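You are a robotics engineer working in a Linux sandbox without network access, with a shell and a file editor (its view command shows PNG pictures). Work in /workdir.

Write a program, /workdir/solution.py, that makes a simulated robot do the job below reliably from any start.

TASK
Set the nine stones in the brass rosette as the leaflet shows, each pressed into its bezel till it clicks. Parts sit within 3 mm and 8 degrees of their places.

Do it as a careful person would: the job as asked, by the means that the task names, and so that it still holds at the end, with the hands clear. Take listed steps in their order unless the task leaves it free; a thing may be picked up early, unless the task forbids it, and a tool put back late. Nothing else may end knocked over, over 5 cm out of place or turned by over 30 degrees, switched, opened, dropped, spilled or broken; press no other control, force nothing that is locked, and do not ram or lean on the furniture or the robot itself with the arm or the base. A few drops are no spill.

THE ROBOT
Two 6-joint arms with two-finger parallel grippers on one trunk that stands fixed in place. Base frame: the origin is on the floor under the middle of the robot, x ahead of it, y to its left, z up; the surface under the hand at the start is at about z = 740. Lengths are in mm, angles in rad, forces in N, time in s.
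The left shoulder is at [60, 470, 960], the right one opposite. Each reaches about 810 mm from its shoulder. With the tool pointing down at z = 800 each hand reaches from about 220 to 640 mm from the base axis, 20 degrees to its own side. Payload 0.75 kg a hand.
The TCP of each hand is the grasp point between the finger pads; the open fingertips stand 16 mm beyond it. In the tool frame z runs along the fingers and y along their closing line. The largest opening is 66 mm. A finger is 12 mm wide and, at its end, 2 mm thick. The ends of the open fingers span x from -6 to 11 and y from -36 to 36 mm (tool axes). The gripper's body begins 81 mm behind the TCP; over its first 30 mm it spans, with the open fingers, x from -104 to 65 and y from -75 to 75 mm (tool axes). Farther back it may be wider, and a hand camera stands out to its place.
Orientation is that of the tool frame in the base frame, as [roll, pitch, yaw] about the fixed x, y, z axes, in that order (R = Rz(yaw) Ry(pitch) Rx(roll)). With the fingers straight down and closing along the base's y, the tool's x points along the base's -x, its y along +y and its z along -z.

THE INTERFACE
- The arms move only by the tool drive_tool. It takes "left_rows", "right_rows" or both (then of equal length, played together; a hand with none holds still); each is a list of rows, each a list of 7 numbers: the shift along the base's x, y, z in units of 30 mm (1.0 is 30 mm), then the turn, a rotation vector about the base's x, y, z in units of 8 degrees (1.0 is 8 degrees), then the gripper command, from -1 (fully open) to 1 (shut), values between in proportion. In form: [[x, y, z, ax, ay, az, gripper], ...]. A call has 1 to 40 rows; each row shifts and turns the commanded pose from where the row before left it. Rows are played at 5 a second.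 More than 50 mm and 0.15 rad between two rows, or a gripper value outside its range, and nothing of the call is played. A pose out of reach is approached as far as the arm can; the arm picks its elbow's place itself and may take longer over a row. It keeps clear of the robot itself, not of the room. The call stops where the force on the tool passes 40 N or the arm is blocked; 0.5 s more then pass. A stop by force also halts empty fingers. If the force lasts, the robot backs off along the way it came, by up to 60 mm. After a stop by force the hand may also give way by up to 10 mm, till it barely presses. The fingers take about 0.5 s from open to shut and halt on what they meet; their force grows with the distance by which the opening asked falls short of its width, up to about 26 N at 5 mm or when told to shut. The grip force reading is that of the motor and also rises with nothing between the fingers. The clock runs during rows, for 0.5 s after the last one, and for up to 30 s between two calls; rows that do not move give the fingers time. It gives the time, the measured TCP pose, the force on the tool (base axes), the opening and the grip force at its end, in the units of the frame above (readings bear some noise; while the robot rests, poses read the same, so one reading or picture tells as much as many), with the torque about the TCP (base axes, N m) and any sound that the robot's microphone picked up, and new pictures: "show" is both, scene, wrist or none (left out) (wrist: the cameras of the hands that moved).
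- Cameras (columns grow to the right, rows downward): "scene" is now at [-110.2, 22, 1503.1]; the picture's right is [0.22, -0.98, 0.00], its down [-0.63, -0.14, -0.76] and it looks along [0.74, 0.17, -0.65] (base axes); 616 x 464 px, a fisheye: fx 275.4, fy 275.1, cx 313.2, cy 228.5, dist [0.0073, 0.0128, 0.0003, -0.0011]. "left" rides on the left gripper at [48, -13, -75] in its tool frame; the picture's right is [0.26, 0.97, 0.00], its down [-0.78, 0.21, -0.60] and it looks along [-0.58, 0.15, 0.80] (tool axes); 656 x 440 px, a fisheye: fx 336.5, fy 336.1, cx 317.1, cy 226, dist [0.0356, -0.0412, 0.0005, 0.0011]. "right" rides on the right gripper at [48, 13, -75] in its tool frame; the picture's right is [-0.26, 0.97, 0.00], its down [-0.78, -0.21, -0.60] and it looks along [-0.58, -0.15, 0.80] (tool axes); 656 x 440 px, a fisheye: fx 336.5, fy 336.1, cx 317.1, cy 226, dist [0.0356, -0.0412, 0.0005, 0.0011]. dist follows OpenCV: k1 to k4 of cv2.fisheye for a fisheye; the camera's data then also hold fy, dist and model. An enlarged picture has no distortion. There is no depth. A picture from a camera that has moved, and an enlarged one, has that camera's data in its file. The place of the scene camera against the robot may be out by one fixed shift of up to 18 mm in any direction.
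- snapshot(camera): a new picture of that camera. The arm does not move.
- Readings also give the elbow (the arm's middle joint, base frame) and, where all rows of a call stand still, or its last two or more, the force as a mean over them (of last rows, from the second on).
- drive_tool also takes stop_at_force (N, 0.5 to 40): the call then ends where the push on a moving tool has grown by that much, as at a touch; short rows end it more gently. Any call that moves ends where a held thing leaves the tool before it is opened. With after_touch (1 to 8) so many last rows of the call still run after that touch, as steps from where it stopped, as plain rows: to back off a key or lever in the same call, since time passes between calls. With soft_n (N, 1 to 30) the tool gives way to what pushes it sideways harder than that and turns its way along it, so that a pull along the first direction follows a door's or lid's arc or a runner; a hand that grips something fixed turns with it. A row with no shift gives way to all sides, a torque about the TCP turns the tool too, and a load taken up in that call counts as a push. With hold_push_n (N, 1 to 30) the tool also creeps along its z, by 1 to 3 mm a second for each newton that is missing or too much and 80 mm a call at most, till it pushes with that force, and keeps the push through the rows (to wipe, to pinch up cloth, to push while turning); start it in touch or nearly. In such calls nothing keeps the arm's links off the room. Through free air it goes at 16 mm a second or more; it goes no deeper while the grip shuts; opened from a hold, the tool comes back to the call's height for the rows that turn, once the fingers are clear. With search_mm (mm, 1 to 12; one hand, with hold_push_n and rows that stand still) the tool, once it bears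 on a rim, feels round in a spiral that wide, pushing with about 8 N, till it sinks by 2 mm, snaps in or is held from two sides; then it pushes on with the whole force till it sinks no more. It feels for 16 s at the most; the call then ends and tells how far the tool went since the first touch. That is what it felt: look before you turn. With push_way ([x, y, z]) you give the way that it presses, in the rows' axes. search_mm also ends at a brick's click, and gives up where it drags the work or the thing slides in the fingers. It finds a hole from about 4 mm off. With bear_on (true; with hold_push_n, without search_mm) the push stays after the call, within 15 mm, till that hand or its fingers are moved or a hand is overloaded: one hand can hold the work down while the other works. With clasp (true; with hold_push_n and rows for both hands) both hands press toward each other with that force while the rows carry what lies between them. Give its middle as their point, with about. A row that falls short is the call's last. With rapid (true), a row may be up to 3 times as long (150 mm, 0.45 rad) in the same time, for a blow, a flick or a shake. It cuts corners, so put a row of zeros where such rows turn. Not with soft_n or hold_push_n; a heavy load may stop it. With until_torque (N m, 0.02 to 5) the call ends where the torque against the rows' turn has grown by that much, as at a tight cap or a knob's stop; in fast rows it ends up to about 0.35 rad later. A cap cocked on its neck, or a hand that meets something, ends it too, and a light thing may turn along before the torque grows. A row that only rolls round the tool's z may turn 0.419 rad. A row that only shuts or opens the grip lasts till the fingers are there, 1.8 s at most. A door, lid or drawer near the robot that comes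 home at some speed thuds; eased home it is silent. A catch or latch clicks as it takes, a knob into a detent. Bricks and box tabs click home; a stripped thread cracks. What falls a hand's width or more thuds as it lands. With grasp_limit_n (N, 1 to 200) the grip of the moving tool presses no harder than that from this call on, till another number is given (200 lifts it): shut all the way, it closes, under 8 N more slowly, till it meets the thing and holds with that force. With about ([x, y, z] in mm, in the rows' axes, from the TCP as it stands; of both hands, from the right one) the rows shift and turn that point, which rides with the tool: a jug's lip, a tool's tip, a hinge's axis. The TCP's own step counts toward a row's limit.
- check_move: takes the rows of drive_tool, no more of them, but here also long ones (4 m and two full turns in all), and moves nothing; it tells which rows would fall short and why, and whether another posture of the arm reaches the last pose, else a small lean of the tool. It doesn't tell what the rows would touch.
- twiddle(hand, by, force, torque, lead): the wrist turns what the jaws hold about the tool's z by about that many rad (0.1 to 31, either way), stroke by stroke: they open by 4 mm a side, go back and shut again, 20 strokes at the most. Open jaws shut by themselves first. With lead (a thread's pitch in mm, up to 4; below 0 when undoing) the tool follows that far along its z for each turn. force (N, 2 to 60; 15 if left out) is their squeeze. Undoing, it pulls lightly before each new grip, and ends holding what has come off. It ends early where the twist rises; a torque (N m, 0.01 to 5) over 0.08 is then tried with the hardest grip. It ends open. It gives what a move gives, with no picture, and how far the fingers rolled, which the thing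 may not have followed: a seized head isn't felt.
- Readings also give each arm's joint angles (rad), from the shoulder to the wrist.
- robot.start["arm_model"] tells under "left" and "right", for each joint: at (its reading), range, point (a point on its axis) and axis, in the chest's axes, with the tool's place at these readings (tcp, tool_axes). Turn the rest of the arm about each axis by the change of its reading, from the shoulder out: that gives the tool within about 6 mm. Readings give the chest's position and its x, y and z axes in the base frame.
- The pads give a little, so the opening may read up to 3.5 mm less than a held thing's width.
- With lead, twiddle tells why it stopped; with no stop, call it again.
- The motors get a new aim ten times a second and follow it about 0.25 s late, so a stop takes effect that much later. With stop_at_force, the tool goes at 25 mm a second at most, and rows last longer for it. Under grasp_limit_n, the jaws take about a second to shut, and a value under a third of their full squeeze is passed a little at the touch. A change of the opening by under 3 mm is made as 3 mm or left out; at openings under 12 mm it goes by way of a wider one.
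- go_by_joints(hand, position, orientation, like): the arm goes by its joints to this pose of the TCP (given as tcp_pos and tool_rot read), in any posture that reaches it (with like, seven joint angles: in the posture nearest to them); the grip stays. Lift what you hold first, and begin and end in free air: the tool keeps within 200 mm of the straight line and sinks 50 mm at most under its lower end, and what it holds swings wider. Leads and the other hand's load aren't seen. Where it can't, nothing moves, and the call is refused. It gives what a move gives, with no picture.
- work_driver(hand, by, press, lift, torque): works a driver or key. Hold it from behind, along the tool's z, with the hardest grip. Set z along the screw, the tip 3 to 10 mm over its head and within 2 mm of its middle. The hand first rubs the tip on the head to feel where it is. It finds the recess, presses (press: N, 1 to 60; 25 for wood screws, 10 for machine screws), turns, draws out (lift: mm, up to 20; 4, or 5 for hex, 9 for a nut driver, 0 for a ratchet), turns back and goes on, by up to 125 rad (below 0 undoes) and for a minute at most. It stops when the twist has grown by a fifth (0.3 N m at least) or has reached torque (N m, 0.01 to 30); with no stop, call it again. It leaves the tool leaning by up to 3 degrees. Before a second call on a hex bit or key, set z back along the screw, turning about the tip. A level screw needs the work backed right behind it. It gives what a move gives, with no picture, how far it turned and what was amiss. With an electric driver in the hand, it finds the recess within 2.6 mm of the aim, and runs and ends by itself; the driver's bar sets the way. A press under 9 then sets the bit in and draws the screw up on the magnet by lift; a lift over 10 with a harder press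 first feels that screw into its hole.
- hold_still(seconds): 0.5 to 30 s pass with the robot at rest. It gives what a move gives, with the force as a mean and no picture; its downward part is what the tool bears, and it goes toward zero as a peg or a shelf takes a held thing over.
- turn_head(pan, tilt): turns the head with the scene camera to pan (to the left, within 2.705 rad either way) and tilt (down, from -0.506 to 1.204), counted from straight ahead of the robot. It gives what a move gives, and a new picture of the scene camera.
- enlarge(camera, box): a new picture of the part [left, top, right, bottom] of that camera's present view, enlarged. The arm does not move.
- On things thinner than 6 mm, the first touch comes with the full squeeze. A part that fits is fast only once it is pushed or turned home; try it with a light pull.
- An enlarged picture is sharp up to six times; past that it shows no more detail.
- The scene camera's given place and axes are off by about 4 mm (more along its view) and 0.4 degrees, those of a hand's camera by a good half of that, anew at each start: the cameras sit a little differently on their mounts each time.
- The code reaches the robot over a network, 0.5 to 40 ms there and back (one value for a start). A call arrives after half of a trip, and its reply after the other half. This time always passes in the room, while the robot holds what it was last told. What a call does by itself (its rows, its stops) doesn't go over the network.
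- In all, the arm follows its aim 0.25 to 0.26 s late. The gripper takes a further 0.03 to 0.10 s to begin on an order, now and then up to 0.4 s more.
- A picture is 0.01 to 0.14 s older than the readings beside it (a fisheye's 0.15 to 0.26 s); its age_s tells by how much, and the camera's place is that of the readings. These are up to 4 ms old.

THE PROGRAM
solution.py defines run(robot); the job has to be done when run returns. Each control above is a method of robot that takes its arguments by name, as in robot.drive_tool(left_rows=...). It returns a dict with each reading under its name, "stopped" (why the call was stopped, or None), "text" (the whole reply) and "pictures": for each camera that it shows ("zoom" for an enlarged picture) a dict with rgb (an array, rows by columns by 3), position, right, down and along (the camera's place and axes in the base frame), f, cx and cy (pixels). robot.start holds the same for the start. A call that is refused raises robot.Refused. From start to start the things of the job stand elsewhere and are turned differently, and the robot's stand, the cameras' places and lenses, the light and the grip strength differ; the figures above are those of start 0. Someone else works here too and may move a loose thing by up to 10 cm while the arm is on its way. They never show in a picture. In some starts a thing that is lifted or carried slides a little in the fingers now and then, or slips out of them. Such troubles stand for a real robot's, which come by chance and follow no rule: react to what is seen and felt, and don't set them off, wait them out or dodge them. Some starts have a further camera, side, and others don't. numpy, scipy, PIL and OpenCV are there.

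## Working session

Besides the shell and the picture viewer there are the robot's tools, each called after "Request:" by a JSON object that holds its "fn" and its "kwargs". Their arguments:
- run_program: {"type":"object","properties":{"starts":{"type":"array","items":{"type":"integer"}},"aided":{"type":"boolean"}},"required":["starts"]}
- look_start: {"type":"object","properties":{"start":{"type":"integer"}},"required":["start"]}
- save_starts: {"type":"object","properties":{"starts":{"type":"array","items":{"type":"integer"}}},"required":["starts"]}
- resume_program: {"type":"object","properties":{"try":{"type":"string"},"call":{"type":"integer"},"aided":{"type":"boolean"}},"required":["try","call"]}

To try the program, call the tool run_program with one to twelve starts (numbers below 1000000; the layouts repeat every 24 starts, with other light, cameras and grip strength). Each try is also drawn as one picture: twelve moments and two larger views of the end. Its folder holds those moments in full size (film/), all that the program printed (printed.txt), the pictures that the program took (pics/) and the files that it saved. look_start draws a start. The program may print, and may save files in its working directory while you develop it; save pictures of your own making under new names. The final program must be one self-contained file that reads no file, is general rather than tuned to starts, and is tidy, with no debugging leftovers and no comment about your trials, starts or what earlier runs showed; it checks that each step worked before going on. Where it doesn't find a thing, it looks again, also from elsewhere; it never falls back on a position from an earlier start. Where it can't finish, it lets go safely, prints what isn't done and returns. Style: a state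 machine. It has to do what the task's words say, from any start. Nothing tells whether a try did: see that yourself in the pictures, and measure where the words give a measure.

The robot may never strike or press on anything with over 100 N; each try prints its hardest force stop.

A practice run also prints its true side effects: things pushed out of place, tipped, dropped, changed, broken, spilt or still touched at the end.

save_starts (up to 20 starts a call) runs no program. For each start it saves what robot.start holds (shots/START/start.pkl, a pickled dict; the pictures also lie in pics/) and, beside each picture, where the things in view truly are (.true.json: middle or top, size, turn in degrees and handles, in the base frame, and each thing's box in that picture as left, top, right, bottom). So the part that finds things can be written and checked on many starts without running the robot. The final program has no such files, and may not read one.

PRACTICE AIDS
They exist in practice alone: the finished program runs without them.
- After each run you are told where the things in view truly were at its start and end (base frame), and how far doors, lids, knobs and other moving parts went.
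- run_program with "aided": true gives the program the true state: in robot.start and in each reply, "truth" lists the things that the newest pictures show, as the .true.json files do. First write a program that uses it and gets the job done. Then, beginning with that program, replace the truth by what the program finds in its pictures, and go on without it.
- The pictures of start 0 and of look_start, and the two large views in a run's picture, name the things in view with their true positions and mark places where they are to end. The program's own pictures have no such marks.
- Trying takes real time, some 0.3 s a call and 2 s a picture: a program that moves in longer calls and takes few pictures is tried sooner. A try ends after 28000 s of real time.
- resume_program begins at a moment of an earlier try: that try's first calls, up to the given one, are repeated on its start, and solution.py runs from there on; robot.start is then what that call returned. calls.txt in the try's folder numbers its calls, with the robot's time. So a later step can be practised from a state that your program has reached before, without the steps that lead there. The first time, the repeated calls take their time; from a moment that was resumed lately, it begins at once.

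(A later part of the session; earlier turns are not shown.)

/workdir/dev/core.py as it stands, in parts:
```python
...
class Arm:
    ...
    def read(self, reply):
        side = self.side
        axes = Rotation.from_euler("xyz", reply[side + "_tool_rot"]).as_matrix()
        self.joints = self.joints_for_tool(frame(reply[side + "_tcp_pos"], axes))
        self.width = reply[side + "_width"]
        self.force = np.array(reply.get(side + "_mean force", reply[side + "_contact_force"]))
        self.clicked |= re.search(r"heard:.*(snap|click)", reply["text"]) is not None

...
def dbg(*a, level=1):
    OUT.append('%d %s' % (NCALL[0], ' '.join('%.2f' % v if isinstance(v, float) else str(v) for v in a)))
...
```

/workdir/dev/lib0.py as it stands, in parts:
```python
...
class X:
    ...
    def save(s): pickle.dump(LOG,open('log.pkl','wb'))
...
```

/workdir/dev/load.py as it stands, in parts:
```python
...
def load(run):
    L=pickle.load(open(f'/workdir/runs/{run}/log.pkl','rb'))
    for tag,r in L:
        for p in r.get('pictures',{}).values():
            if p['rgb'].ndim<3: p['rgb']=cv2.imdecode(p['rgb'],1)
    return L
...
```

```bash
cd /workdir && cat > dev/ob.py <<'EOF'
import sys,glob,re,numpy as np
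np.set_printoptions(precision=2,suppress=True,linewidth=160)
num=lambda l:[float(x) for x in re.findall(r'-?\d+\.?\d*',l)]
G=[]
for pre in sys.argv[1:]:
  for d in sorted(glob.glob(f'runs/{pre}*')):
    L=open(d+'/dbg.txt').read().split('\n')
    for i,l in enumerate(L):
        if ' BLIND ' in l:
            j=next(k for k in range(i+1,len(L)) if 'OFFSET' in L[k] or '==' in L[k]); 
            if 'OFFSET' not in L[j]: print(d,L[i:j+1]); continue
            b,o=num(l),num(L[j]); ok='== PRESS' in L[j+1]
            if ok: G.append([b[3],b[7],o[3],o[7],num(L[j-1])[1]])
            else: print('rejected',d[5:],b[0],np.array(b[1:8]),np.array(o[1:8]),o[-1])
G=np.array(G); print(len(G),'blind z, overhang, seen z, overhang, share'); print(np.percentile(G,[0,5,50,95,100],axis=0)); print(G.std(0))
EOF
python3 dev/ob.py 032; python3 dev/stats.py 032 | tail -18; grep -B2 SETBACK runs/032*/dbg.txt | grep -v "creep" | cut -c10-170 | head -50
```

```text
36 blind z, overhang, seen z, overhang, share
[[0.24 0.1  0.31 0.23 0.58]
 [0.28 0.22 0.41 0.29 0.69]
 [1.15 0.64 1.21 0.57 0.77]
 [1.92 1.02 1.96 1.06 0.88]
 [2.2  1.18 2.12 1.15 0.9 ]]
[0.51 0.23 0.47 0.23 0.06]
032_start38 {'SURVEY': 30, 'DECIDE': 30, 'CALIBRATE': 2, 'SHIFT': 7, 'SLIDE': 5, 'PICK': 15, 'RECOVER': 6, 'INSERT': 11, 'PRESS': 9, 'FINISH': 1} cpu 47.41
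032_start39 {'SURVEY': 21, 'DECIDE': 21, 'CALIBRATE': 2, 'SHIFT': 5, 'SLIDE': 4, 'PICK': 9, 'INSERT': 9, 'PRESS': 9, 'FINISH': 1} cpu 35.04
scene rosette   n=14 [0.98 0.98 0.98 0.98 0.99 0.99 0.99] 032_start36:5 032_start38:958
scene stone     n=67 [0.67 0.67 0.73 0.89 1.   1.   1.  ] 032_start37:13 032_start39:8
fingers         n=8 [0.68 0.7  0.78 0.99 1.   1.   1.  ] 032_start38:28 032_start39:29
rosette         n=206 [0.58 0.66 0.7  0.84 0.95 0.97 0.97] 032_start39:555 032_start38:984
stone           n=133 [0.   0.2  0.72 0.86 1.   1.   1.  ] 032_start37:381 032_start39:309
grip miss       n=82 [0.04 0.05 0.14 0.62 1.31 1.42 1.6 ] 032_start38:259 032_start37:231
grip dz         n=82 [-0.56 -0.54 -0.35  0.08  1.74  2.36  2.79] 032_start37:951 032_start37:231
width-          n=64 [-1.72 -1.71 -1.59 -1.23 -1.03 -1.   -1.  ] 032_start36:52 032_start39:259
first           n=64 [0.62 0.64 0.67 0.83 0.97 0.98 0.98] 032_start37:401 032_start38:113
down dz         n=28 [-3.69 -3.69 -3.27 -0.52  0.63  1.76  2.15] 032_start38:152 032_start39:726
follow          n=85 [0.86 0.89 0.9  0.96 0.98 0.98 0.98] 032_start38:1070 032_start39:833
held            n=122 [0.22 0.47 0.64 0.81 0.96 0.97 0.98] 032_start38:144 032_start37:124
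offsets/insert  n=36 [2. 2. 2. 2. 3. 3. 3.] 032_start36:168 032_start38:843
touch           n=36 [-1.63 -1.62 -1.6  -1.19 -0.1   0.17  0.21] 032_start36:183 032_start38:858
press Fz        n=93 [11.29 11.87 12.58 17.4  24.53 28.87 30.88] 032_start39:695 032_start37:532
click force     n=36 [12.  12.  12.  14.5 22.  22.  22. ] 032_start36:277 032_start39:214
start37/dbg.txt-266 == INSERT turquoise drop
start37/dbg.txt-268   held 0.54 [-0.06  0.36  0.    0.   -0.   -1.38] 20.40
start37/dbg.txt:268 SETBACK the turquoise drop has slid in the fingers

start37/dbg.txt-379 learn right before [-0.51  0.13 -1.85 -0.1   0.03 -0.46] after [-0.42  0.14 -1.78 -0.11  0.03 -0.46]
start37/dbg.txt-381   stone 0.00 0 [0. 0. 0. 0. 0. 0.]
start37/dbg.txt:381 SETBACK the onyx hexagon isn't where it was

start37/dbg.txt-401   first 0.62 [ 0.99 -0.74 -1.06  0.01 -0.   -0.72]
start37/dbg.txt-403   held 0.59 [-0.83 -0.42 -0.01  0.   -0.02 -1.13] 22.20
start37/dbg.txt:403 SETBACK the onyx hexagon has slid in the fingers

start37/dbg.txt-677 == INSERT amethyst trapeze
start37/dbg.txt-679   held 0.47 [-0.52 -0.71 -0.01  0.   -0.02 -0.52] 18.90
start37/dbg.txt:679 SETBACK the amethyst trapeze has slid in the fingers

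start38/dbg.txt-142   first 0.89 [ 0.17  0.19 -0.57 -0.01 -0.01 -0.03]
start38/dbg.txt-144   held 0.22 [-0.02 -0.04  0.    0.    0.   -0.17] 35.60
start38/dbg.txt:144 SETBACK the glass eye has slid in the fingers

start38/dbg.txt-263 == INSERT jade oblong
start38/dbg.txt-265   held 0.64 [-0.57 -0.75 -0.01  0.01 -0.    0.49] 14.90
start38/dbg.txt:265 SETBACK the jade oblong has slid in the fingers

start38/dbg.txt-461 take right risk 0.05 width 23.43 q [ 1.14  0.88  1.19 -0.05  1.04 -0.18]
start38/dbg.txt-463   stone 0.00 0 [0. 0. 0. 0. 0. 0.]
start38/dbg.txt:463 SETBACK the onyx hexagon isn't where it was

start38/dbg.txt-742 take right risk 0.04 width 20.16 q [ 0.53  0.45  2.07 -0.05  0.59 -0.33]
start38/dbg.txt-744   stone 0.78 249 [  -1.89   -1.73    2.02   -0.07    0.12 -108.88]
start38/dbg.txt:744 SETBACK the amethyst trapeze doesn't lie as it seemed to

start38/dbg.txt-765 == INSERT amethyst trapeze
start38/dbg.txt-767   held 0.48 [-0.74 -0.03 -0.01  0.02 -0.    0.77] 26.10
start38/dbg.txt:767 SETBACK the amethyst trapeze has slid in the fingers

start38/dbg.txt-781 take right risk 0.06 width 27.70 q [ 0.54  0.43  2.1  -0.04  0.58 -1.55]
start38/dbg.txt-783   stone 0.92 296 [  -1.52   -1.94    1.5    -0.02   -0.03 -108.08]
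start38/dbg.txt:783 SETBACK the amethyst trapeze doesn't lie as it seemed to
```

```bash
cd /workdir && python3 dev/show.py 032_start37 379 381 399 401 403 679 && cp pics/show.png pics/show1.png && python3 dev/show.py 032_start38 463 144 744 && python3 -c "
from PIL import Image
a=Image.open('pics/show1.png');b=Image.open('pics/show.png');c=Image.new('RGB',(a.width,a.height+b.height));c.paste(a,(0,0));c.paste(b,(0,a.height));c.resize((1200,int(c.height*1200/c.width))).save('pics/show.png')"; sed -n '/^377 /,/^404 /p' runs/032_start37/dbg.txt | grep -v creep | cut -c1-150; sed -n '/^461 /,/^480 /p' runs/032_start38/dbg.txt | grep -v creep | cut -c1-150
```

```text
377 scene onyx hexagon 0.78 [302.26  14.02 739.95   0.65  -0.17   3.83]
377 == DECIDE onyx hexagon
377 == PICK onyx hexagon
377 take right risk 0.05 width 23.43 q [ 1.13  0.9   1.15 -0.04  1.09 -0.49]
379   stone 0.82 249 [-0.51  0.13 -0.75 -0.1   0.03 -0.46]
379 learn right before [-0.51  0.13 -1.85 -0.1   0.03 -0.46] after [-0.42  0.14 -1.78 -0.11  0.03 -0.46]
381   stone 0.00 0 [0. 0. 0. 0. 0. 0.]
381 SETBACK the onyx hexagon isn't where it was
381 == RECOVER onyx hexagon
385 == SURVEY onyx hexagon
387 scene onyx hexagon 0.76 [362.84   2.77 739.97   0.61  -0.17   1.14]
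387 == DECIDE onyx hexagon
387 == PICK onyx hexagon
387 take right risk 0.05 width 23.43 q [ 1.01  0.99  0.98 -0.03  1.18  0.49]
389   stone 0.80 243 [-0.34  0.16 -0.58  0.03 -0.05 -0.7 ]
389 learn right before [-0.34  0.16 -1.68  0.03 -0.05 -0.7 ] after [-0.33  0.18 -1.58  0.03 -0.05 -0.7 ]
391   stone 0.72 221 [ 0.21 -0.12  0.05  0.03 -0.03 -0.08]
399 at grip [-0.39  0.32 -0.28] [0.  2.3 2.7]
400 gripped 22.20 of 23.43 [0.51 0.37 3.02]
401   first 0.62 [ 0.99 -0.74 -1.06  0.01 -0.   -0.72]
403   held 0.59 [-0.83 -0.42 -0.01  0.   -0.02 -1.13] 22.20
403 SETBACK the onyx hexagon has slid in the fingers
403 == RECOVER onyx hexagon
411 down [-0.53  0.74 -2.38] [0.3 1.  8.5]
415 == SURVEY onyx hexagon
417 scene onyx hexagon 0.80 [363.64   1.81 739.97   0.72  -0.48   0.65]
417 == DECIDE onyx hexagon
417 == PICK onyx hexagon
417 take right risk 0.05 width 23.43 q [ 1.01  0.98  1.01 -0.03  1.17  1.53]
419   stone 0.75 227 [-0.53 -0.07 -0.32  0.06  0.06 -0.81]
419 learn right before [-0.53 -0.07 -1.42  0.06  0.06 -0.81] after [-0.47 -0.03 -1.34  0.07  0.06 -0.81]
421   stone 0.74 225 [ 0.26  0.16  0.08  0.   -0.02 -0.06]
429 at grip [0.73 0.88 0.28] [-0.6 -1.5  1.1]
430 gripped 22.20 of 23.43 [0.53 1.07 1.6 ]
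431   first 0.67 [ 0.07  0.57  0.54 -0.01  0.01 -0.42]
433   held 0.68 [ 0.01 -0.04 -0.   -0.01  0.02  0.46] 22.20
433 == INSERT onyx hexagon
435   held 0.72 [-0.06  0.04  0.01 -0.01  0.03 -0.54] 22.20
435   rosette 0.74 176 [-0.08 -0.16  0.23  0.02  0.17  0.06]
435 learn right before [-0.08 -0.16  0.23  0.02  0.17  0.06] after [-0.07 -0.14  0.19  0.03  0.17  0.06]
444   held 0.73 [-0.09 -0.05  0.01 -0.01  0.03  0.36] 22.20
444   rosette 0.71 156 [ 0.03 -0.19 -0.34 -0.    0.02 -0.09]
448 OFFSET [-0.73  0.38  5.13 -0.27 -0.31  0.47] overhang 0.79 [-0.1  0.2  1. ]
453 BLIND [ 0.18 -0.57  1.12 -0.49 -0.65  0.39] overhang 0.63 [-0.8 -1.7  5.3]
455   rosette 0.66 120 [ 0.16  0.07 -0.16 -0.01 -0.05 -0.07]
455 OFFSET [ 0.11 -0.42  1.29 -0.43 -0.65  0.46] overhang 0.48 [-0.81 -1.1   5.18]
457 == PRESS onyx hexagon
458   rosette 0.67 176 [-0.26  0.08  0.23  0.    0.    0.09]
469 touch [ 2.2   1.92 -1.31]
470 press 12 [ 0.81  0.06 -0.94] [-1.03 -0.68 13.  ] False
471 TEXT ['heard: snap']
471 press 17 [1.09 0.59 0.  ] [-0.91 -0.41 16.87] True
472 press 22 [0.96 0.62 0.04] [-1.88 -1.83 22.26] True
473 == SURVEY onyx hexagon
476 == DECIDE onyx hexagon
476 == PICK lapis oval
476 take right risk 0.04 width 19.92 q [ 0.58  0.56  1.84 -0.04  0.74 -0.69]
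478   stone 1.00 181 [ 2.08  0.33 -2.12  0.02 -0.01  1.9 ]
478 learn right before [ 2.08  0.33 -3.22  0.02 -0.01  1.9 ] after [ 2.06  0.3  -2.96  0.03 -0.02  1.9 ]
480   stone 0.96 174 [-0.92  0.1   1.14 -0.01 -0.01 -4.11]
488 at grip [ 0.39 -0.31  0.9 ] [1.  0.  1.6]
489 gripped 18.50 of 19.92 [0.88 0.85 5.37]
490   first 0.91 [ 0.29 -0.41  0.85 -0.01  0.    0.52]
492   held 0.88 [ 0.01  0.01  0.   -0.   -0.    0.11] 18.10
492 == INSERT lapis oval
494   held 0.91 [-0.08  0.02  0.01 -0.   -0.   -0.4 ] 18.10
494   rosette 0.88 261 [ 0.19 -0.18  0.34 -0.18  0.04 -0.13]
494 learn right before [ 0.19 -0.18  0.34 -0.18  0.04 -0.13] after [ 0.13 -0.16  0.23 -0.2   0.04 -0.12]
501   held 0.85 [ 0.    0.01  0.01 -0.    0.   -0.36] 18.10
501   rosette 0.85 224 [-0.01  0.19  0.17  0.05 -0.02  0.13]
506 OFFSET [ 0.34  0.11  6.07  0.03 -0.14 -0.27] overhang 0.35 [1.7 0.4 1.6]
511 BLIND [ 0.56  0.17  0.7   0.08 -0.19 -0.28] overhang 0.58 [-0.6 -0.4  6.4]
513   rosette 0.77 137 [-0.15 -0.02 -0.21 -0.02  0.04 -0.07]
513 OFFSET [ 0.58 -0.06  0.9   0.04 -0.21 -0.22] overhang 0.59 [-0.83 -0.74  6.69]
515 == PRESS lapis oval
516   rosette 0.88 353 [-0.24 -0.05  0.12 -0.03 -0.    0.02]
528 touch [-0.58  0.19 -1.42]
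529 press 12 [-2.51 -0.66 -1.2 ] [-3.84 -4.53 13.8 ] False
530 press 17 [-2.6  -0.55 -0.88] [-4.69 -4.4  19.96] False
531 TEXT ['heard: snap']
531 press 22 [-2.05 -0.4  -0.08] [-6.27 -6.16 25.23] True
532 press 26 [-2.22 -0.42  0.03] [-7.16 -6.95 30.88] True
533 == SURVEY lapis oval
536 == DECIDE lapis oval
536 == PICK rose quartz marquise
536 take right risk 0.04 width 18.00 q [ 0.83  0.39  2.21 -0.04  0.55 -0.15]
538   stone 0.99 186 [ 0.03  0.6   1.53  0.01 -0.    0.04]
538 learn right before [ 0.03  0.6   0.43  0.01 -0.    0.04] after [-0.    0.56  0.34  0.01 -0.    0.05]
540   stone 0.99 186 [-0.11 -0.05  1.44  0.   -0.   -0.01]
549 at grip [0.95 0.99 0.27] [0.7 0.5 2.3]
550 gripped 16.60 of 18.00 [0.69 1.05 8.13]
551   first 0.87 [ 0.31 -0.07  0.12 -0.   -0.    0.09]
553   held 0.82 [-0.   -0.    0.01  0.   -0.01 -0.07] 16.60
553 == INSERT rose quartz marquise
555   held 0.72 [-0.16 -0.16 -0.02 -0.02  0.01 -1.12] 16.60
555   rosette 0.85 138 [ 0.3   0.39 -0.08 -0.08 -0.    0.1 ]
555 learn right before [ 0.3   0.39 -0.08 -0.08 -0.    0.1 ] after [ 0.22  0.27 -0.07 -0.08 -0.01  0.09]
564   held 0.71 [-0.02  0.03 -0.02 -0.01  0.   -0.11] 16.60
564   rosette 0.82 113 [ 0.34 -0.22 -0.17 -0.02  0.01  0.07]
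568 OFFSET [-0.39  0.35  5.51 -1.1  -0.34 -0.09] overhang 0.54 [-0.8  0.4  1.6]
574 BLIND [ 0.55 -0.24  0.94 -1.24 -0.48 -0.16] overhang 0.58 [-1.6 -1.4  5.1]
576   rosette 0.79 96 [-0.07  0.09 -0.17  0.   -0.01  0.1 ]
576 OFFSET [ 0.36 -0.28  1.11 -1.24 -0.48 -0.32] overhang 0.52 [-1.12 -1.65  6.16]
578 == PRESS rose quartz marquise
579   rosette 0.61 143 [-0.13 -0.37  0.37 -0.03 -0.    0.01]
592 touch [ 0.94  1.16 -1.25]
593 TEXT ['heard: snap']
593 press 12 [-0.87 -0.61  0.07] [-2.39 -3.6  12.85] True
594 press 17 [-1.03 -0.66  0.08] [-2.27 -3.6  18.58] True
595 == SURVEY rose quartz marquise
598 == DECIDE rose quartz marquise
598 == PICK carnelian square
598 take right risk 0.04 width 22.00 q [ 0.4   0.56  1.86 -0.04  0.73 -0.72]
600   stone 0.86 272 [-1.2   0.67  2.73  0.01 -0.    1.44]
600 learn right before [-1.2   0.67  1.63  0.01 -0.    1.44] after [-1.07  0.65  1.51  0.   -0.02  1.44]
602   stone 0.79 249 [-0.35 -0.78  2.8  -0.04 -0.05 -0.04]
611 at grip [0.2  0.36 0.05] [0.5 1.4 1.4]
612 gripped 20.70 of 22.00 [0.97 0.67 4.02]
613   first 0.70 [ 0.66  0.28 -0.05 -0.02 -0.02  0.06]
615   held 0.70 [ 0.03 -0.   -0.   -0.02 -0.01  0.11] 20.70
615 == INSERT carnelian square
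617   held 0.66 [-0.04 -0.12 -0.   -0.03 -0.02  0.09] 20.70
617   rosette 0.77 110 [ 0.43  0.26  0.22 -0.03  0.02  0.24]
617 learn right before [ 0.43  0.26  0.22 -0.03  0.02  0.24] after [ 0.38  0.23  0.2  -0.03  0.02  0.22]
625   held 0.66 [-0.01  0.   -0.01 -0.04 -0.03  0.06] 20.70
625   rosette 0.80 109 [ 0.16 -0.08  0.17 -0.01  0.   -0.01]
629 OFFSET [-0.24 -0.55  5.25  0.25 -0.08 -0.05] overhang 0.55 [1.6 0.7 1.7]
635 BLIND [ 0.03 -0.09  1.05  0.48 -0.1  -0.07] overhang 0.10 [0.  0.9 5.5]
637   rosette 0.79 95 [-0.2  -0.22 -0.03  0.   -0.01 -0.25]
637 OFFSET [ 0.02  0.5   1.08  0.47 -0.09  0.18] overhang 0.53 [0.21 0.04 5.11]
639 == PRESS carnelian square
640   rosette 0.79 149 [-0.21 -0.02 -0.    0.   -0.    0.08]
654 touch [-0.86 -1.22 -1.32]
655 press 12 [-1.03 -1.25 -1.21] [ 1.2   0.53 13.43] False
656 TEXT ['heard: snap']
656 press 17 [-0.96 -1.16 -0.17] [-1.24 -1.02 17.89] True
657 press 22 [-1.06 -1.11 -0.15] [-2.3  -2.03 23.23] True
658 == SURVEY carnelian square
661 == DECIDE carnelian square
661 == PICK amethyst trapeze
661 take right risk 0.04 width 20.16 q [ 0.34  0.77  1.43 -0.03  0.96  0.81]
663   stone 0.76 248 [-0.19 -1.59  2.18  0.04  0.03  0.4 ]
663 learn right before [-0.19 -1.59  1.08  0.04  0.03  0.4 ] after [-0.21 -1.36  1.04  0.04  0.04  0.4 ]
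665   stone 0.80 262 [-0.18 -0.64  2.01 -0.03  0.03 -0.14]
673 at grip [-0.06  0.35 -0.08] [1.8 0.5 0.1]
674 gripped 18.90 of 20.16 [1.15 0.33 4.04]
675   first 0.81 [ 0.71  0.85  0.2  -0.03 -0.03 -0.05]
677   held 0.61 [-0.36 -0.41 -0.01  0.03 -0.02  0.1 ] 18.90
677 == INSERT amethyst trapeze
679   held 0.47 [-0.52 -0.71 -0.01  0.   -0.02 -0.52] 18.90
679 SETBACK the amethyst trapeze has slid in the fingers
679 == RECOVER amethyst trapeze
687 down [-2.18 -0.75 -3.68] [ 0.9  0.5 10.2]
691 == SURVEY amethyst trapeze
693 scene amethyst trapeze 0.67 [ 529.98 -305.91  739.98   -0.21    0.12 -115.69]
693 == DECIDE amethyst trapeze
693 == PICK amethyst trapeze
693 take right risk 0.06 width 27.70 q [ 0.33  0.75  1.46 -0.02  0.94  2.02]
695   stone 0.86 244 [-0.22 -1.38  2.05 -0.01  0.01  0.13]
695 learn right before [-0.22 -1.38  0.95 -0.01  0.01  0.13] after [-0.18 -1.12  0.92 -0.    0.02  0.13]
697   stone 0.80 230 [-0.91  0.06  2.28  0.05  0.05  0.24]
706 at grip [0.61 0.75 1.79] [ 0.4 -0.1  1.9]
707 gripped 26.30 of 27.70 [-0.48 -0.02  2.47]
708   first 0.68 [ 1.06 -0.79 -2.16  0.   -0.   -0.13]
710   held 0.64 [ 0.01  0.05 -0.01  0.01  0.    0.03] 26.30
710 == INSERT amethyst trapeze
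712   held 0.83 [ 0.18 -0.06 -0.   -0.03 -0.03  0.14] 26.30
712   rosette 0.87 142 [ 0.32 -0.32  0.17 -0.02  0.01  0.09]
712 learn right before [ 0.32 -0.32  0.17 -0.02  0.01  0.09] after [ 0.28 -0.29  0.14 -0.02  0.    0.09]
720   held 0.71 [ 0.07  0.01 -0.   -0.04 -0.03 -0.46] 26.30
720   rosette 0.76 113 [-0.04 -0.04 -0.16 -0.   -0.   -0.05]
724 OFFSET [ 1.05  0.11  5.89  0.04 -0.57 -0.67] overhang 1.20 [0.4 0.8 1.3]
732   held 0.70 [ 0.01  0.01  0.   -0.04 -0.02 -0.08] 26.30
732   rosette 0.77 116 [-0.23  0.03  0.2  -0.01  0.01  0.02]
736 OFFSET [-0.18 -0.04  5.37 -0.08 -0.77 -0.04] overhang 0.19 [2.8 1.6 0.3]
742 BLIND [ 1.17 -0.02  0.45 -0.08 -1.13  0.05] overhang 1.18 [1.9 0.9 8.8]
744   rosette 0.70 88 [ 0.33 -0.15 -0.28  0.02 -0.01  0.05]
744 OFFSET [ 1.05  0.26  0.71 -0.09 -1.11 -0.  ] overhang 1.04 [1.64 1.19 9.39]
746 == PRESS amethyst trapeze
747   rosette 0.66 153 [-0.82 -0.17  0.04  0.01  0.03 -0.1 ]
760 touch [-0.57  0.03 -1.3 ]
761 press 12 [-0.64  0.07 -1.08] [-0.29  0.11 13.56] False
762 TEXT ['heard: snap']
762 press 17 [-0.29  0.59 -0.34] [-0.43 -0.31 16.51] True
763 press 22 [-0.45  0.6  -0.39] [-2.12 -1.92 21.98] True
764 == SURVEY amethyst trapeze
767 == DECIDE amethyst trapeze
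767 == SHIFT citrine triangle
767 shift left 0.00 [300.  15.]
767 take left risk 0.05 width 23.96 q [ 0.84  0.92  1.1  -0.01  1.12 -0.04]
769   stone 0.74 217 [-0.43  0.92  1.6  -0.02 -0.05  0.93]
769 learn left before [-0.43  0.92  0.5  -0.02 -0.05  0.93] after [-0.39  0.8   0.38 -0.03 -0.05  0.93]
771   stone 0.72 216 [-0.14  0.18  1.36  0.04 -0.07  0.02]
780 at grip [ 0.59 -0.62  0.2 ] [0.  1.5 2.4]
781 gripped 22.90 of 23.96 [ 1.15 -0.75  5.24]
782   first 0.78 [ 0.53 -0.1  -0.27 -0.   -0.04  0.44]
793 down [-0.02  1.05 -0.15] [ 0.2 -1.   8. ]
795 == SURVEY citrine triangle
799 scene citrine triangle 0.86 [300.66  14.32 740.07  -0.48   0.08  30.38]
799 == DECIDE citrine triangle
799 == PICK citrine triangle
799 take right risk 0.05 width 24.04 q [ 1.13  0.91  1.14 -0.04  1.1   0.1 ]
801   stone 0.82 263 [-0.84  0.04  0.71  0.01 -0.01 -0.04]
801 learn right before [-0.84  0.04 -0.39  0.01 -0.01 -0.04] after [-0.78  0.04 -0.37  0.01 -0.01 -0.04]
803   stone 0.74 240 [-0.32 -0.06  0.65 -0.    0.02 -0.05]
811 at grip [ 0.47 -0.   -0.35] [0.9 2.3 1.7]
812 gripped 22.90 of 24.04 [0.54 1.78 3.79]
813   first 0.71 [ 0.35  0.49  0.06 -0.02  0.03  0.25]
815   held 0.74 [-0.02 -0.01 -0.   -0.02  0.03 -0.03] 22.90
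815 == INSERT citrine triangle
817   held 0.70 [ 0.02 -0.01 -0.01 -0.01  0.02 -0.11] 22.90
817   rosette 0.92 184 [ 0.1  -0.39  0.3   0.06  0.02  0.01]
817 learn right before [ 0.1  -0.39  0.3   0.06  0.02  0.01] after [ 0.09 -0.32  0.25  0.05  0.03  0.01]
825   held 0.71 [-0.02 -0.01 -0.   -0.01  0.02  0.1 ] 22.90
825   rosette 0.85 144 [-0.06 -0.36  0.08 -0.   -0.05  0.03]
829 OFFSET [-0.43 -0.57  5.91  0.51 -0.23 -0.34] overhang 0.73 [1.7 1.1 1.9]
834 BLIND [ 0.15  0.11  1.61  0.66 -0.41 -0.36] overhang 0.24 [0.  0.8 5.9]
836   rosette 0.89 118 [ 0.2  -0.35 -0.33 -0.   -0.04 -0.13]
836 OFFSET [ 0.08  0.44  1.96  0.66 -0.38 -0.23] overhang 0.47 [0.18 0.3  5.71]
838 == PRESS citrine triangle
839   rosette 0.78 207 [-0.75  0.24 -0.04  0.02  0.05  0.04]
853 touch [-1.54 -0.4  -1.46]
854 press 12 [-1.58 -0.42 -1.36] [-0.71 -0.87 14.48] False
855 TEXT ['heard: snap']
855 press 17 [-1.37 -0.02 -0.33] [-1.39 -1.82 18.22] True
856 press 22 [-1.49 -0.07 -0.3 ] [-2.95 -3.81 24.58] True
857 == SURVEY citrine triangle
860 == DECIDE citrine triangle
860 == SLIDE citrine triangle
860 slide right lean 0.00 [ 406.53 -115.96] [ 515.33 -105.69]
862   rosette 0.88 216 [ 0.19 -0.43 -0.31 -0.07  0.01 -0.07]
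862 learn right before [ 0.19 -0.43 -0.31 -0.07  0.01 -0.07] after [ 0.17 -0.39 -0.29 -0.06  0.01 -0.07]
875 at grip [-0.21 -0.37 -0.53] [-0.1 -0.5  4.8]
876 gripped 43.30 [-0.67 -0.32  2.89]
877 slid [ 9.9  -3.65  4.31] [-7.72 -3.98 -1.81] 43.30 ease 4.58 crept 0.00 z 745.93
878 follow 0.98 283 [-1.75 -1.38  0.01 -0.   -0.    0.92] [ 426.24 -110.73] 1.00
879 slid [11.91 -7.71  4.04] [-9.12 -4.65  1.07] 42.90 ease 0.00 crept 2.23 z 746.20
880 follow 0.98 284 [-1.49 -1.28  0.05 -0.   -0.    0.05] [ 454.21 -106.21] 1.05
881 slid [13.96 -8.73  4.94] [-9.04 -3.69  0.76] 42.90 ease 0.64 crept 4.20 z 745.95
882 follow 0.96 271 [-1.06 -0.53  0.03 -0.   -0.   -0.99] [ 482.61 -105.47] 0.06
885 == SURVEY citrine triangle
888 == DECIDE citrine triangle
888 == SLIDE citrine triangle
888 slide right lean 0.00 [ 482.61 -105.47] [ 515.33 -105.69]
890   rosette 0.86 205 [ 0.5   0.27  0.35 -0.05  0.1  -0.1 ]
890 learn right before [ 0.5   0.27  0.35 -0.05  0.1  -0.1 ] after [ 0.45  0.24  0.32 -0.04  0.09 -0.09]
899 at grip [ 0.56  0.67 -0.24] [-1.3 -1.7  2.9]
900 gripped 43.30 [-0.86 -1.26  2.25]
901 slid [10.24 -7.37  4.41] [-10.82  -6.01  -0.91] 43.30 ease 4.52 crept 0.00 z 746.05
902 follow 0.96 259 [-0.83 -0.7  -0.01  0.   -0.    0.78] [500.98 -99.  ] 0.84
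903 slid [ 10.44 -10.89   4.58] [-10.75  -5.48  -0.7 ] 42.90 ease 0.00 crept 1.09 z 745.89
904 follow 0.97 274 [-0.64 -0.46  0.03 -0.   -0.   -0.2 ] [ 513.06 -101.97] 0.64
905 slid [-1.19  3.46  3.  ] [ -8.91  -7.15 -10.11] 42.90 ease 0.00 crept 1.87 z 747.46
906 follow 0.93 263 [ 1.61 -0.72  0.05 -0.   -0.   -1.85] [ 528.34 -120.37] -1.22
909 == SURVEY citrine triangle
913 scene rosette 0.98 [ 526.19 -119.96  740.02   -0.     -0.     -1.06]
913 == DECIDE citrine triangle
913 == SLIDE citrine triangle
913 slide right lean 0.00 [ 526.19 -119.96] [ 515.33 -105.69]
915   rosette 0.90 217 [ 0.02  0.21  0.33  0.04 -0.02 -0.03]
915 learn right before [ 0.02  0.21  0.33  0.04 -0.02 -0.03] after [-0.01  0.16  0.34  0.03 -0.02 -0.04]
926 at grip [-0.21 -0.59 -0.32] [3.4 3.6 8.3]
927 gripped 43.30 [2.08 2.24 9.6 ]
928 slid [-9.73 12.74  0.02] [6.39 2.17 7.92] 43.30 ease 0.00 crept 0.00 z 746.04
929 follow 0.97 258 [ 0.05  0.39  0.02 -0.   -0.    0.06] [ 526.19 -119.48] -1.00
930 slid [0.95 4.27 3.79] [ -0.25  -0.36 -10.15] 43.30 ease 4.00 crept 0.39 z 746.27
931 follow 0.97 272 [ 0.38 -0.08 -0.    0.   -0.    1.23] [506.11 -98.69] 0.23
934 == SURVEY citrine triangle
937 == DECIDE citrine triangle
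937 == SLIDE citrine triangle
937 slide right lean 0.00 [506.11 -98.69] [ 515.33 -105.69]
939   rosette 0.86 209 [-0.07 -0.01  0.16 -0.07  0.11  0.02]
939 learn right before [-0.07 -0.01  0.16 -0.07  0.11  0.02] after [-0.05  0.02  0.21 -0.05  0.08  0.01]
951 at grip [ 0.84 -0.14 -0.56] [-0.1  1.3  4.2]
952 gripped 43.30 [3.04 3.05 5.35]
953 slid [ 8.36 -6.28  1.12] [-9.77 -6.09 -3.1 ] 43.30 ease 1.35 crept 0.00 z 746.06
954 follow 0.96 260 [ 0.25  0.39 -0.   -0.   -0.   -0.02] [506.29 -98.32] 0.21
955 slid [ 7.41 -7.31  1.01] [-10.33  -5.29  -2.82] 43.30 ease 0.00 crept 0.46 z 746.17
956 follow 0.97 266 [-0.32 -0.35  0.03 -0.   -0.    0.38] [ 515.05 -104.29] 0.58
957 slid [ 7.44 -8.58  1.02] [ 4.26  6.67 -1.61] 43.30 ease 0.00 crept 0.08 z 746.16
958 follow 0.97 256 [ 0.   -0.    0.03 -0.   -0.    0.  ] [ 515.27 -104.28] 0.59
959 slid [ 7.5  -9.86  1.01] [ 5.23  8.23 -1.89] 43.30 ease 0.00 crept 0.08 z 746.17
960 follow 0.97 267 [-0.   -0.03  0.03 -0.   -0.   -0.02] [ 515.26 -104.3 ] 0.57
961 slid [  7.59 -11.03   0.94] [ 8.48 10.22 -4.66] 43.30 ease 0.00 crept 0.08 z 746.25
962 follow 0.97 257 [-0.02  0.04  0.03 -0.   -0.   -0.  ] [ 515.2  -104.34] 0.56
963 slid [  7.77 -12.26   0.95] [ 8.69 10.35 -4.42] 43.30 ease 0.00 crept 0.11 z 746.24
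964 follow 0.98 262 [ 0.09 -0.01  0.03 -0.   -0.    0.  ] [ 515.22 -104.35] 0.57
965 slid [  7.84 -12.88   1.06] [ 8.59 10.77 -4.41] 43.30 ease 0.00 crept 0.03 z 746.13
966 follow 0.98 262 [-0.05  0.11  0.03 -0.   -0.   -0.02] [ 515.19 -104.83] 0.55
969 == SURVEY citrine triangle
972 == DECIDE citrine triangle
972 == FINISH citrine triangle
972 cpu 39.46
461 scene onyx hexagon 0.78 [300.46  15.02 739.99  -0.54  -0.46 -11.83]
461 == DECIDE onyx hexagon
461 == PICK onyx hexagon
461 take right risk 0.05 width 23.43 q [ 1.14  0.88  1.19 -0.05  1.04 -0.18]
463   stone 0.00 0 [0. 0. 0. 0. 0. 0.]
463 SETBACK the onyx hexagon isn't where it was
463 == RECOVER onyx hexagon
466 == SURVEY onyx hexagon
468 scene onyx hexagon 0.79 [248.35  36.13 739.97  -0.76  -0.    48.62]
468 == DECIDE onyx hexagon
468 == SHIFT onyx hexagon
468 shift left 0.00 [270.  15.]
468 take left risk 0.05 width 23.43 q [1.17 0.72 1.5  0.03 0.91 0.43]
470   stone 0.79 239 [-0.51 -0.71  1.34  0.02  0.    0.27]
470 learn left before [-0.51 -0.71  0.24  0.02  0.    0.27] after [-0.28 -0.44  0.17  0.03 -0.02  0.26]
472   stone 0.78 239 [-0.28  0.68  1.22  0.01 -0.14  0.28]
```

View /workdir/pics/show.png

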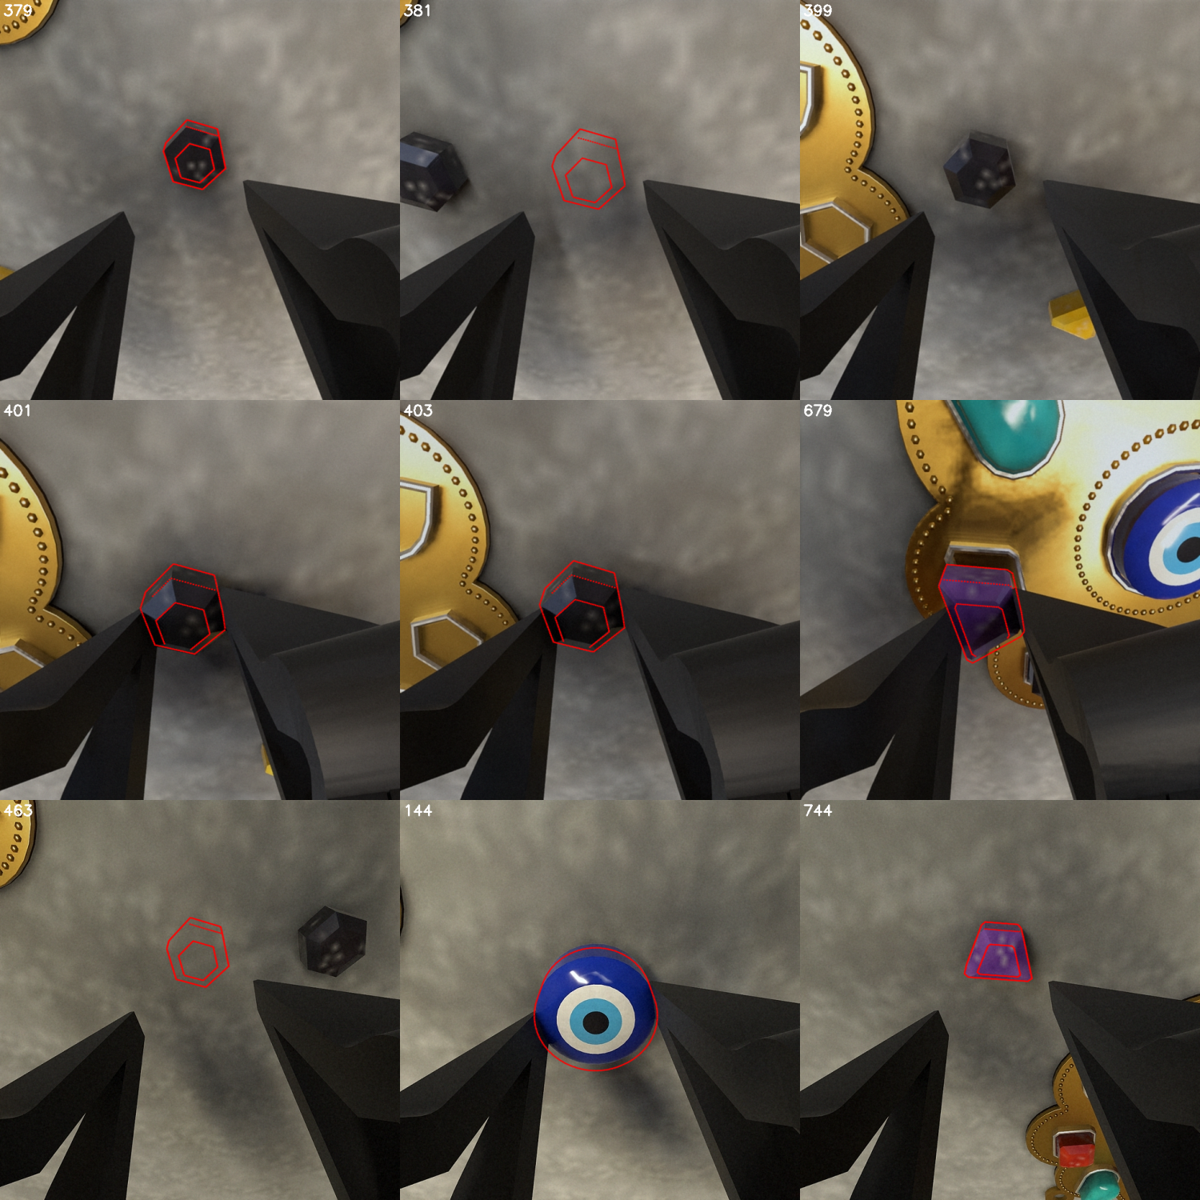

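```bash
cd /workdir && python3 - <<'EOF'
import glob,pickle,re,numpy as np
n=0;picks=0
for d in sorted(glob.glob('runs/01[4-9]*')+glob.glob('runs/02[14]*')+glob.glob('runs/032*')):
    try: L=pickle.load(open(d+'/log.pkl','rb'))['log']
    except FileNotFoundError: continue
    n+=1; picks+=open(d+'/dbg.txt').read().count(' first ')
    for i,(name,kw,r) in enumerate(L):
        t=r.get('text','')
        if (r.get('stopped') and 'force' not in r['stopped']) or 'thud' in t:
            side='left' if 'left_rows' in kw else 'right'
            ex=[l for l in t.split('\n') if l.startswith(('stopped','heard'))]
            print(d[5:],i,side,'z %.0f'%r[side+'_tcp_pos'][2],'w',r[side+'_width'],len(kw.get(side+'_rows',[])),str(ex)[:150])
print(n,picks)
EOF
grep -h "stopped" runs/023*/printed.txt | sort | uniq -c
```

```text
014_start1 171 left z 788 w 0.0 5 ['stopped in row 5 (left hand): the held thing left the tool; the commanded pose is now the measured one']
014_start1 191 left z 788 w 0.0 5 ['stopped in row 5 (left hand): the held thing left the tool; the commanded pose is now the measured one']
014_start3 114 right z 769 w 0.0 7 ['stopped in row 6 (right hand): the held thing left the tool; the commanded pose is now the measured one']
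015_start1 1012 left z 766 w 0.0 7 ['stopped in row 6 (left hand): the held thing left the tool; the commanded pose is now the measured one']
015_start2 85 left z 789 w 0.0 17 ['stopped in row 9 (left hand): the held thing left the tool; the commanded pose is now the measured one']
015_start3 97 right z 769 w 0.0 7 ['stopped in row 5 (right hand): the held thing left the tool; the commanded pose is now the measured one']
016_start28 75 right z 763 w 0.0 7 ['stopped in row 5 (right hand): the held thing left the tool; the commanded pose is now the measured one']
016_start28 880 right z 766 w 0.0 7 ['stopped in row 6 (right hand): the held thing left the tool; the commanded pose is now the measured one']
016_start28 905 right z 763 w 0.0 7 ['stopped in row 5 (right hand): the held thing left the tool; the commanded pose is now the measured one']
016_start3 893 right z 772 w 0.0 8 ['stopped in row 8 (right hand): the held thing left the tool; the commanded pose is now the measured one']
016_start3 917 right z 767 w 28.4 7 ['stopped in row 6 (right hand): the held thing left the tool; the commanded pose is now the measured one']
016_start30 976 right z 762 w 0.0 8 ['stopped in row 8 (right hand): the held thing left the tool; the commanded pose is now the measured one']
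016_start30 997 right z 762 w 0.0 7 ['stopped in row 7 (right hand): the held thing left the tool; the commanded pose is now the measured one']
017_start28 145 right z 763 w 0.0 6 ['stopped in row 4 (right hand): the held thing left the tool; the commanded pose is now the measured one']
017_start31 139 left z 765 w 0.0 6 ['stopped in row 6 (left hand): the held thing left the tool; the commanded pose is now the measured one']
017_start7 150 left z 763 w 0.0 6 ['stopped in row 6 (left hand): the held thing left the tool; the commanded pose is now the measured one']
021_start50 111 right z 787 w 0.0 5 ['stopped in row 5 (right hand): the held thing left the tool; the commanded pose is now the measured one']
37 428
```

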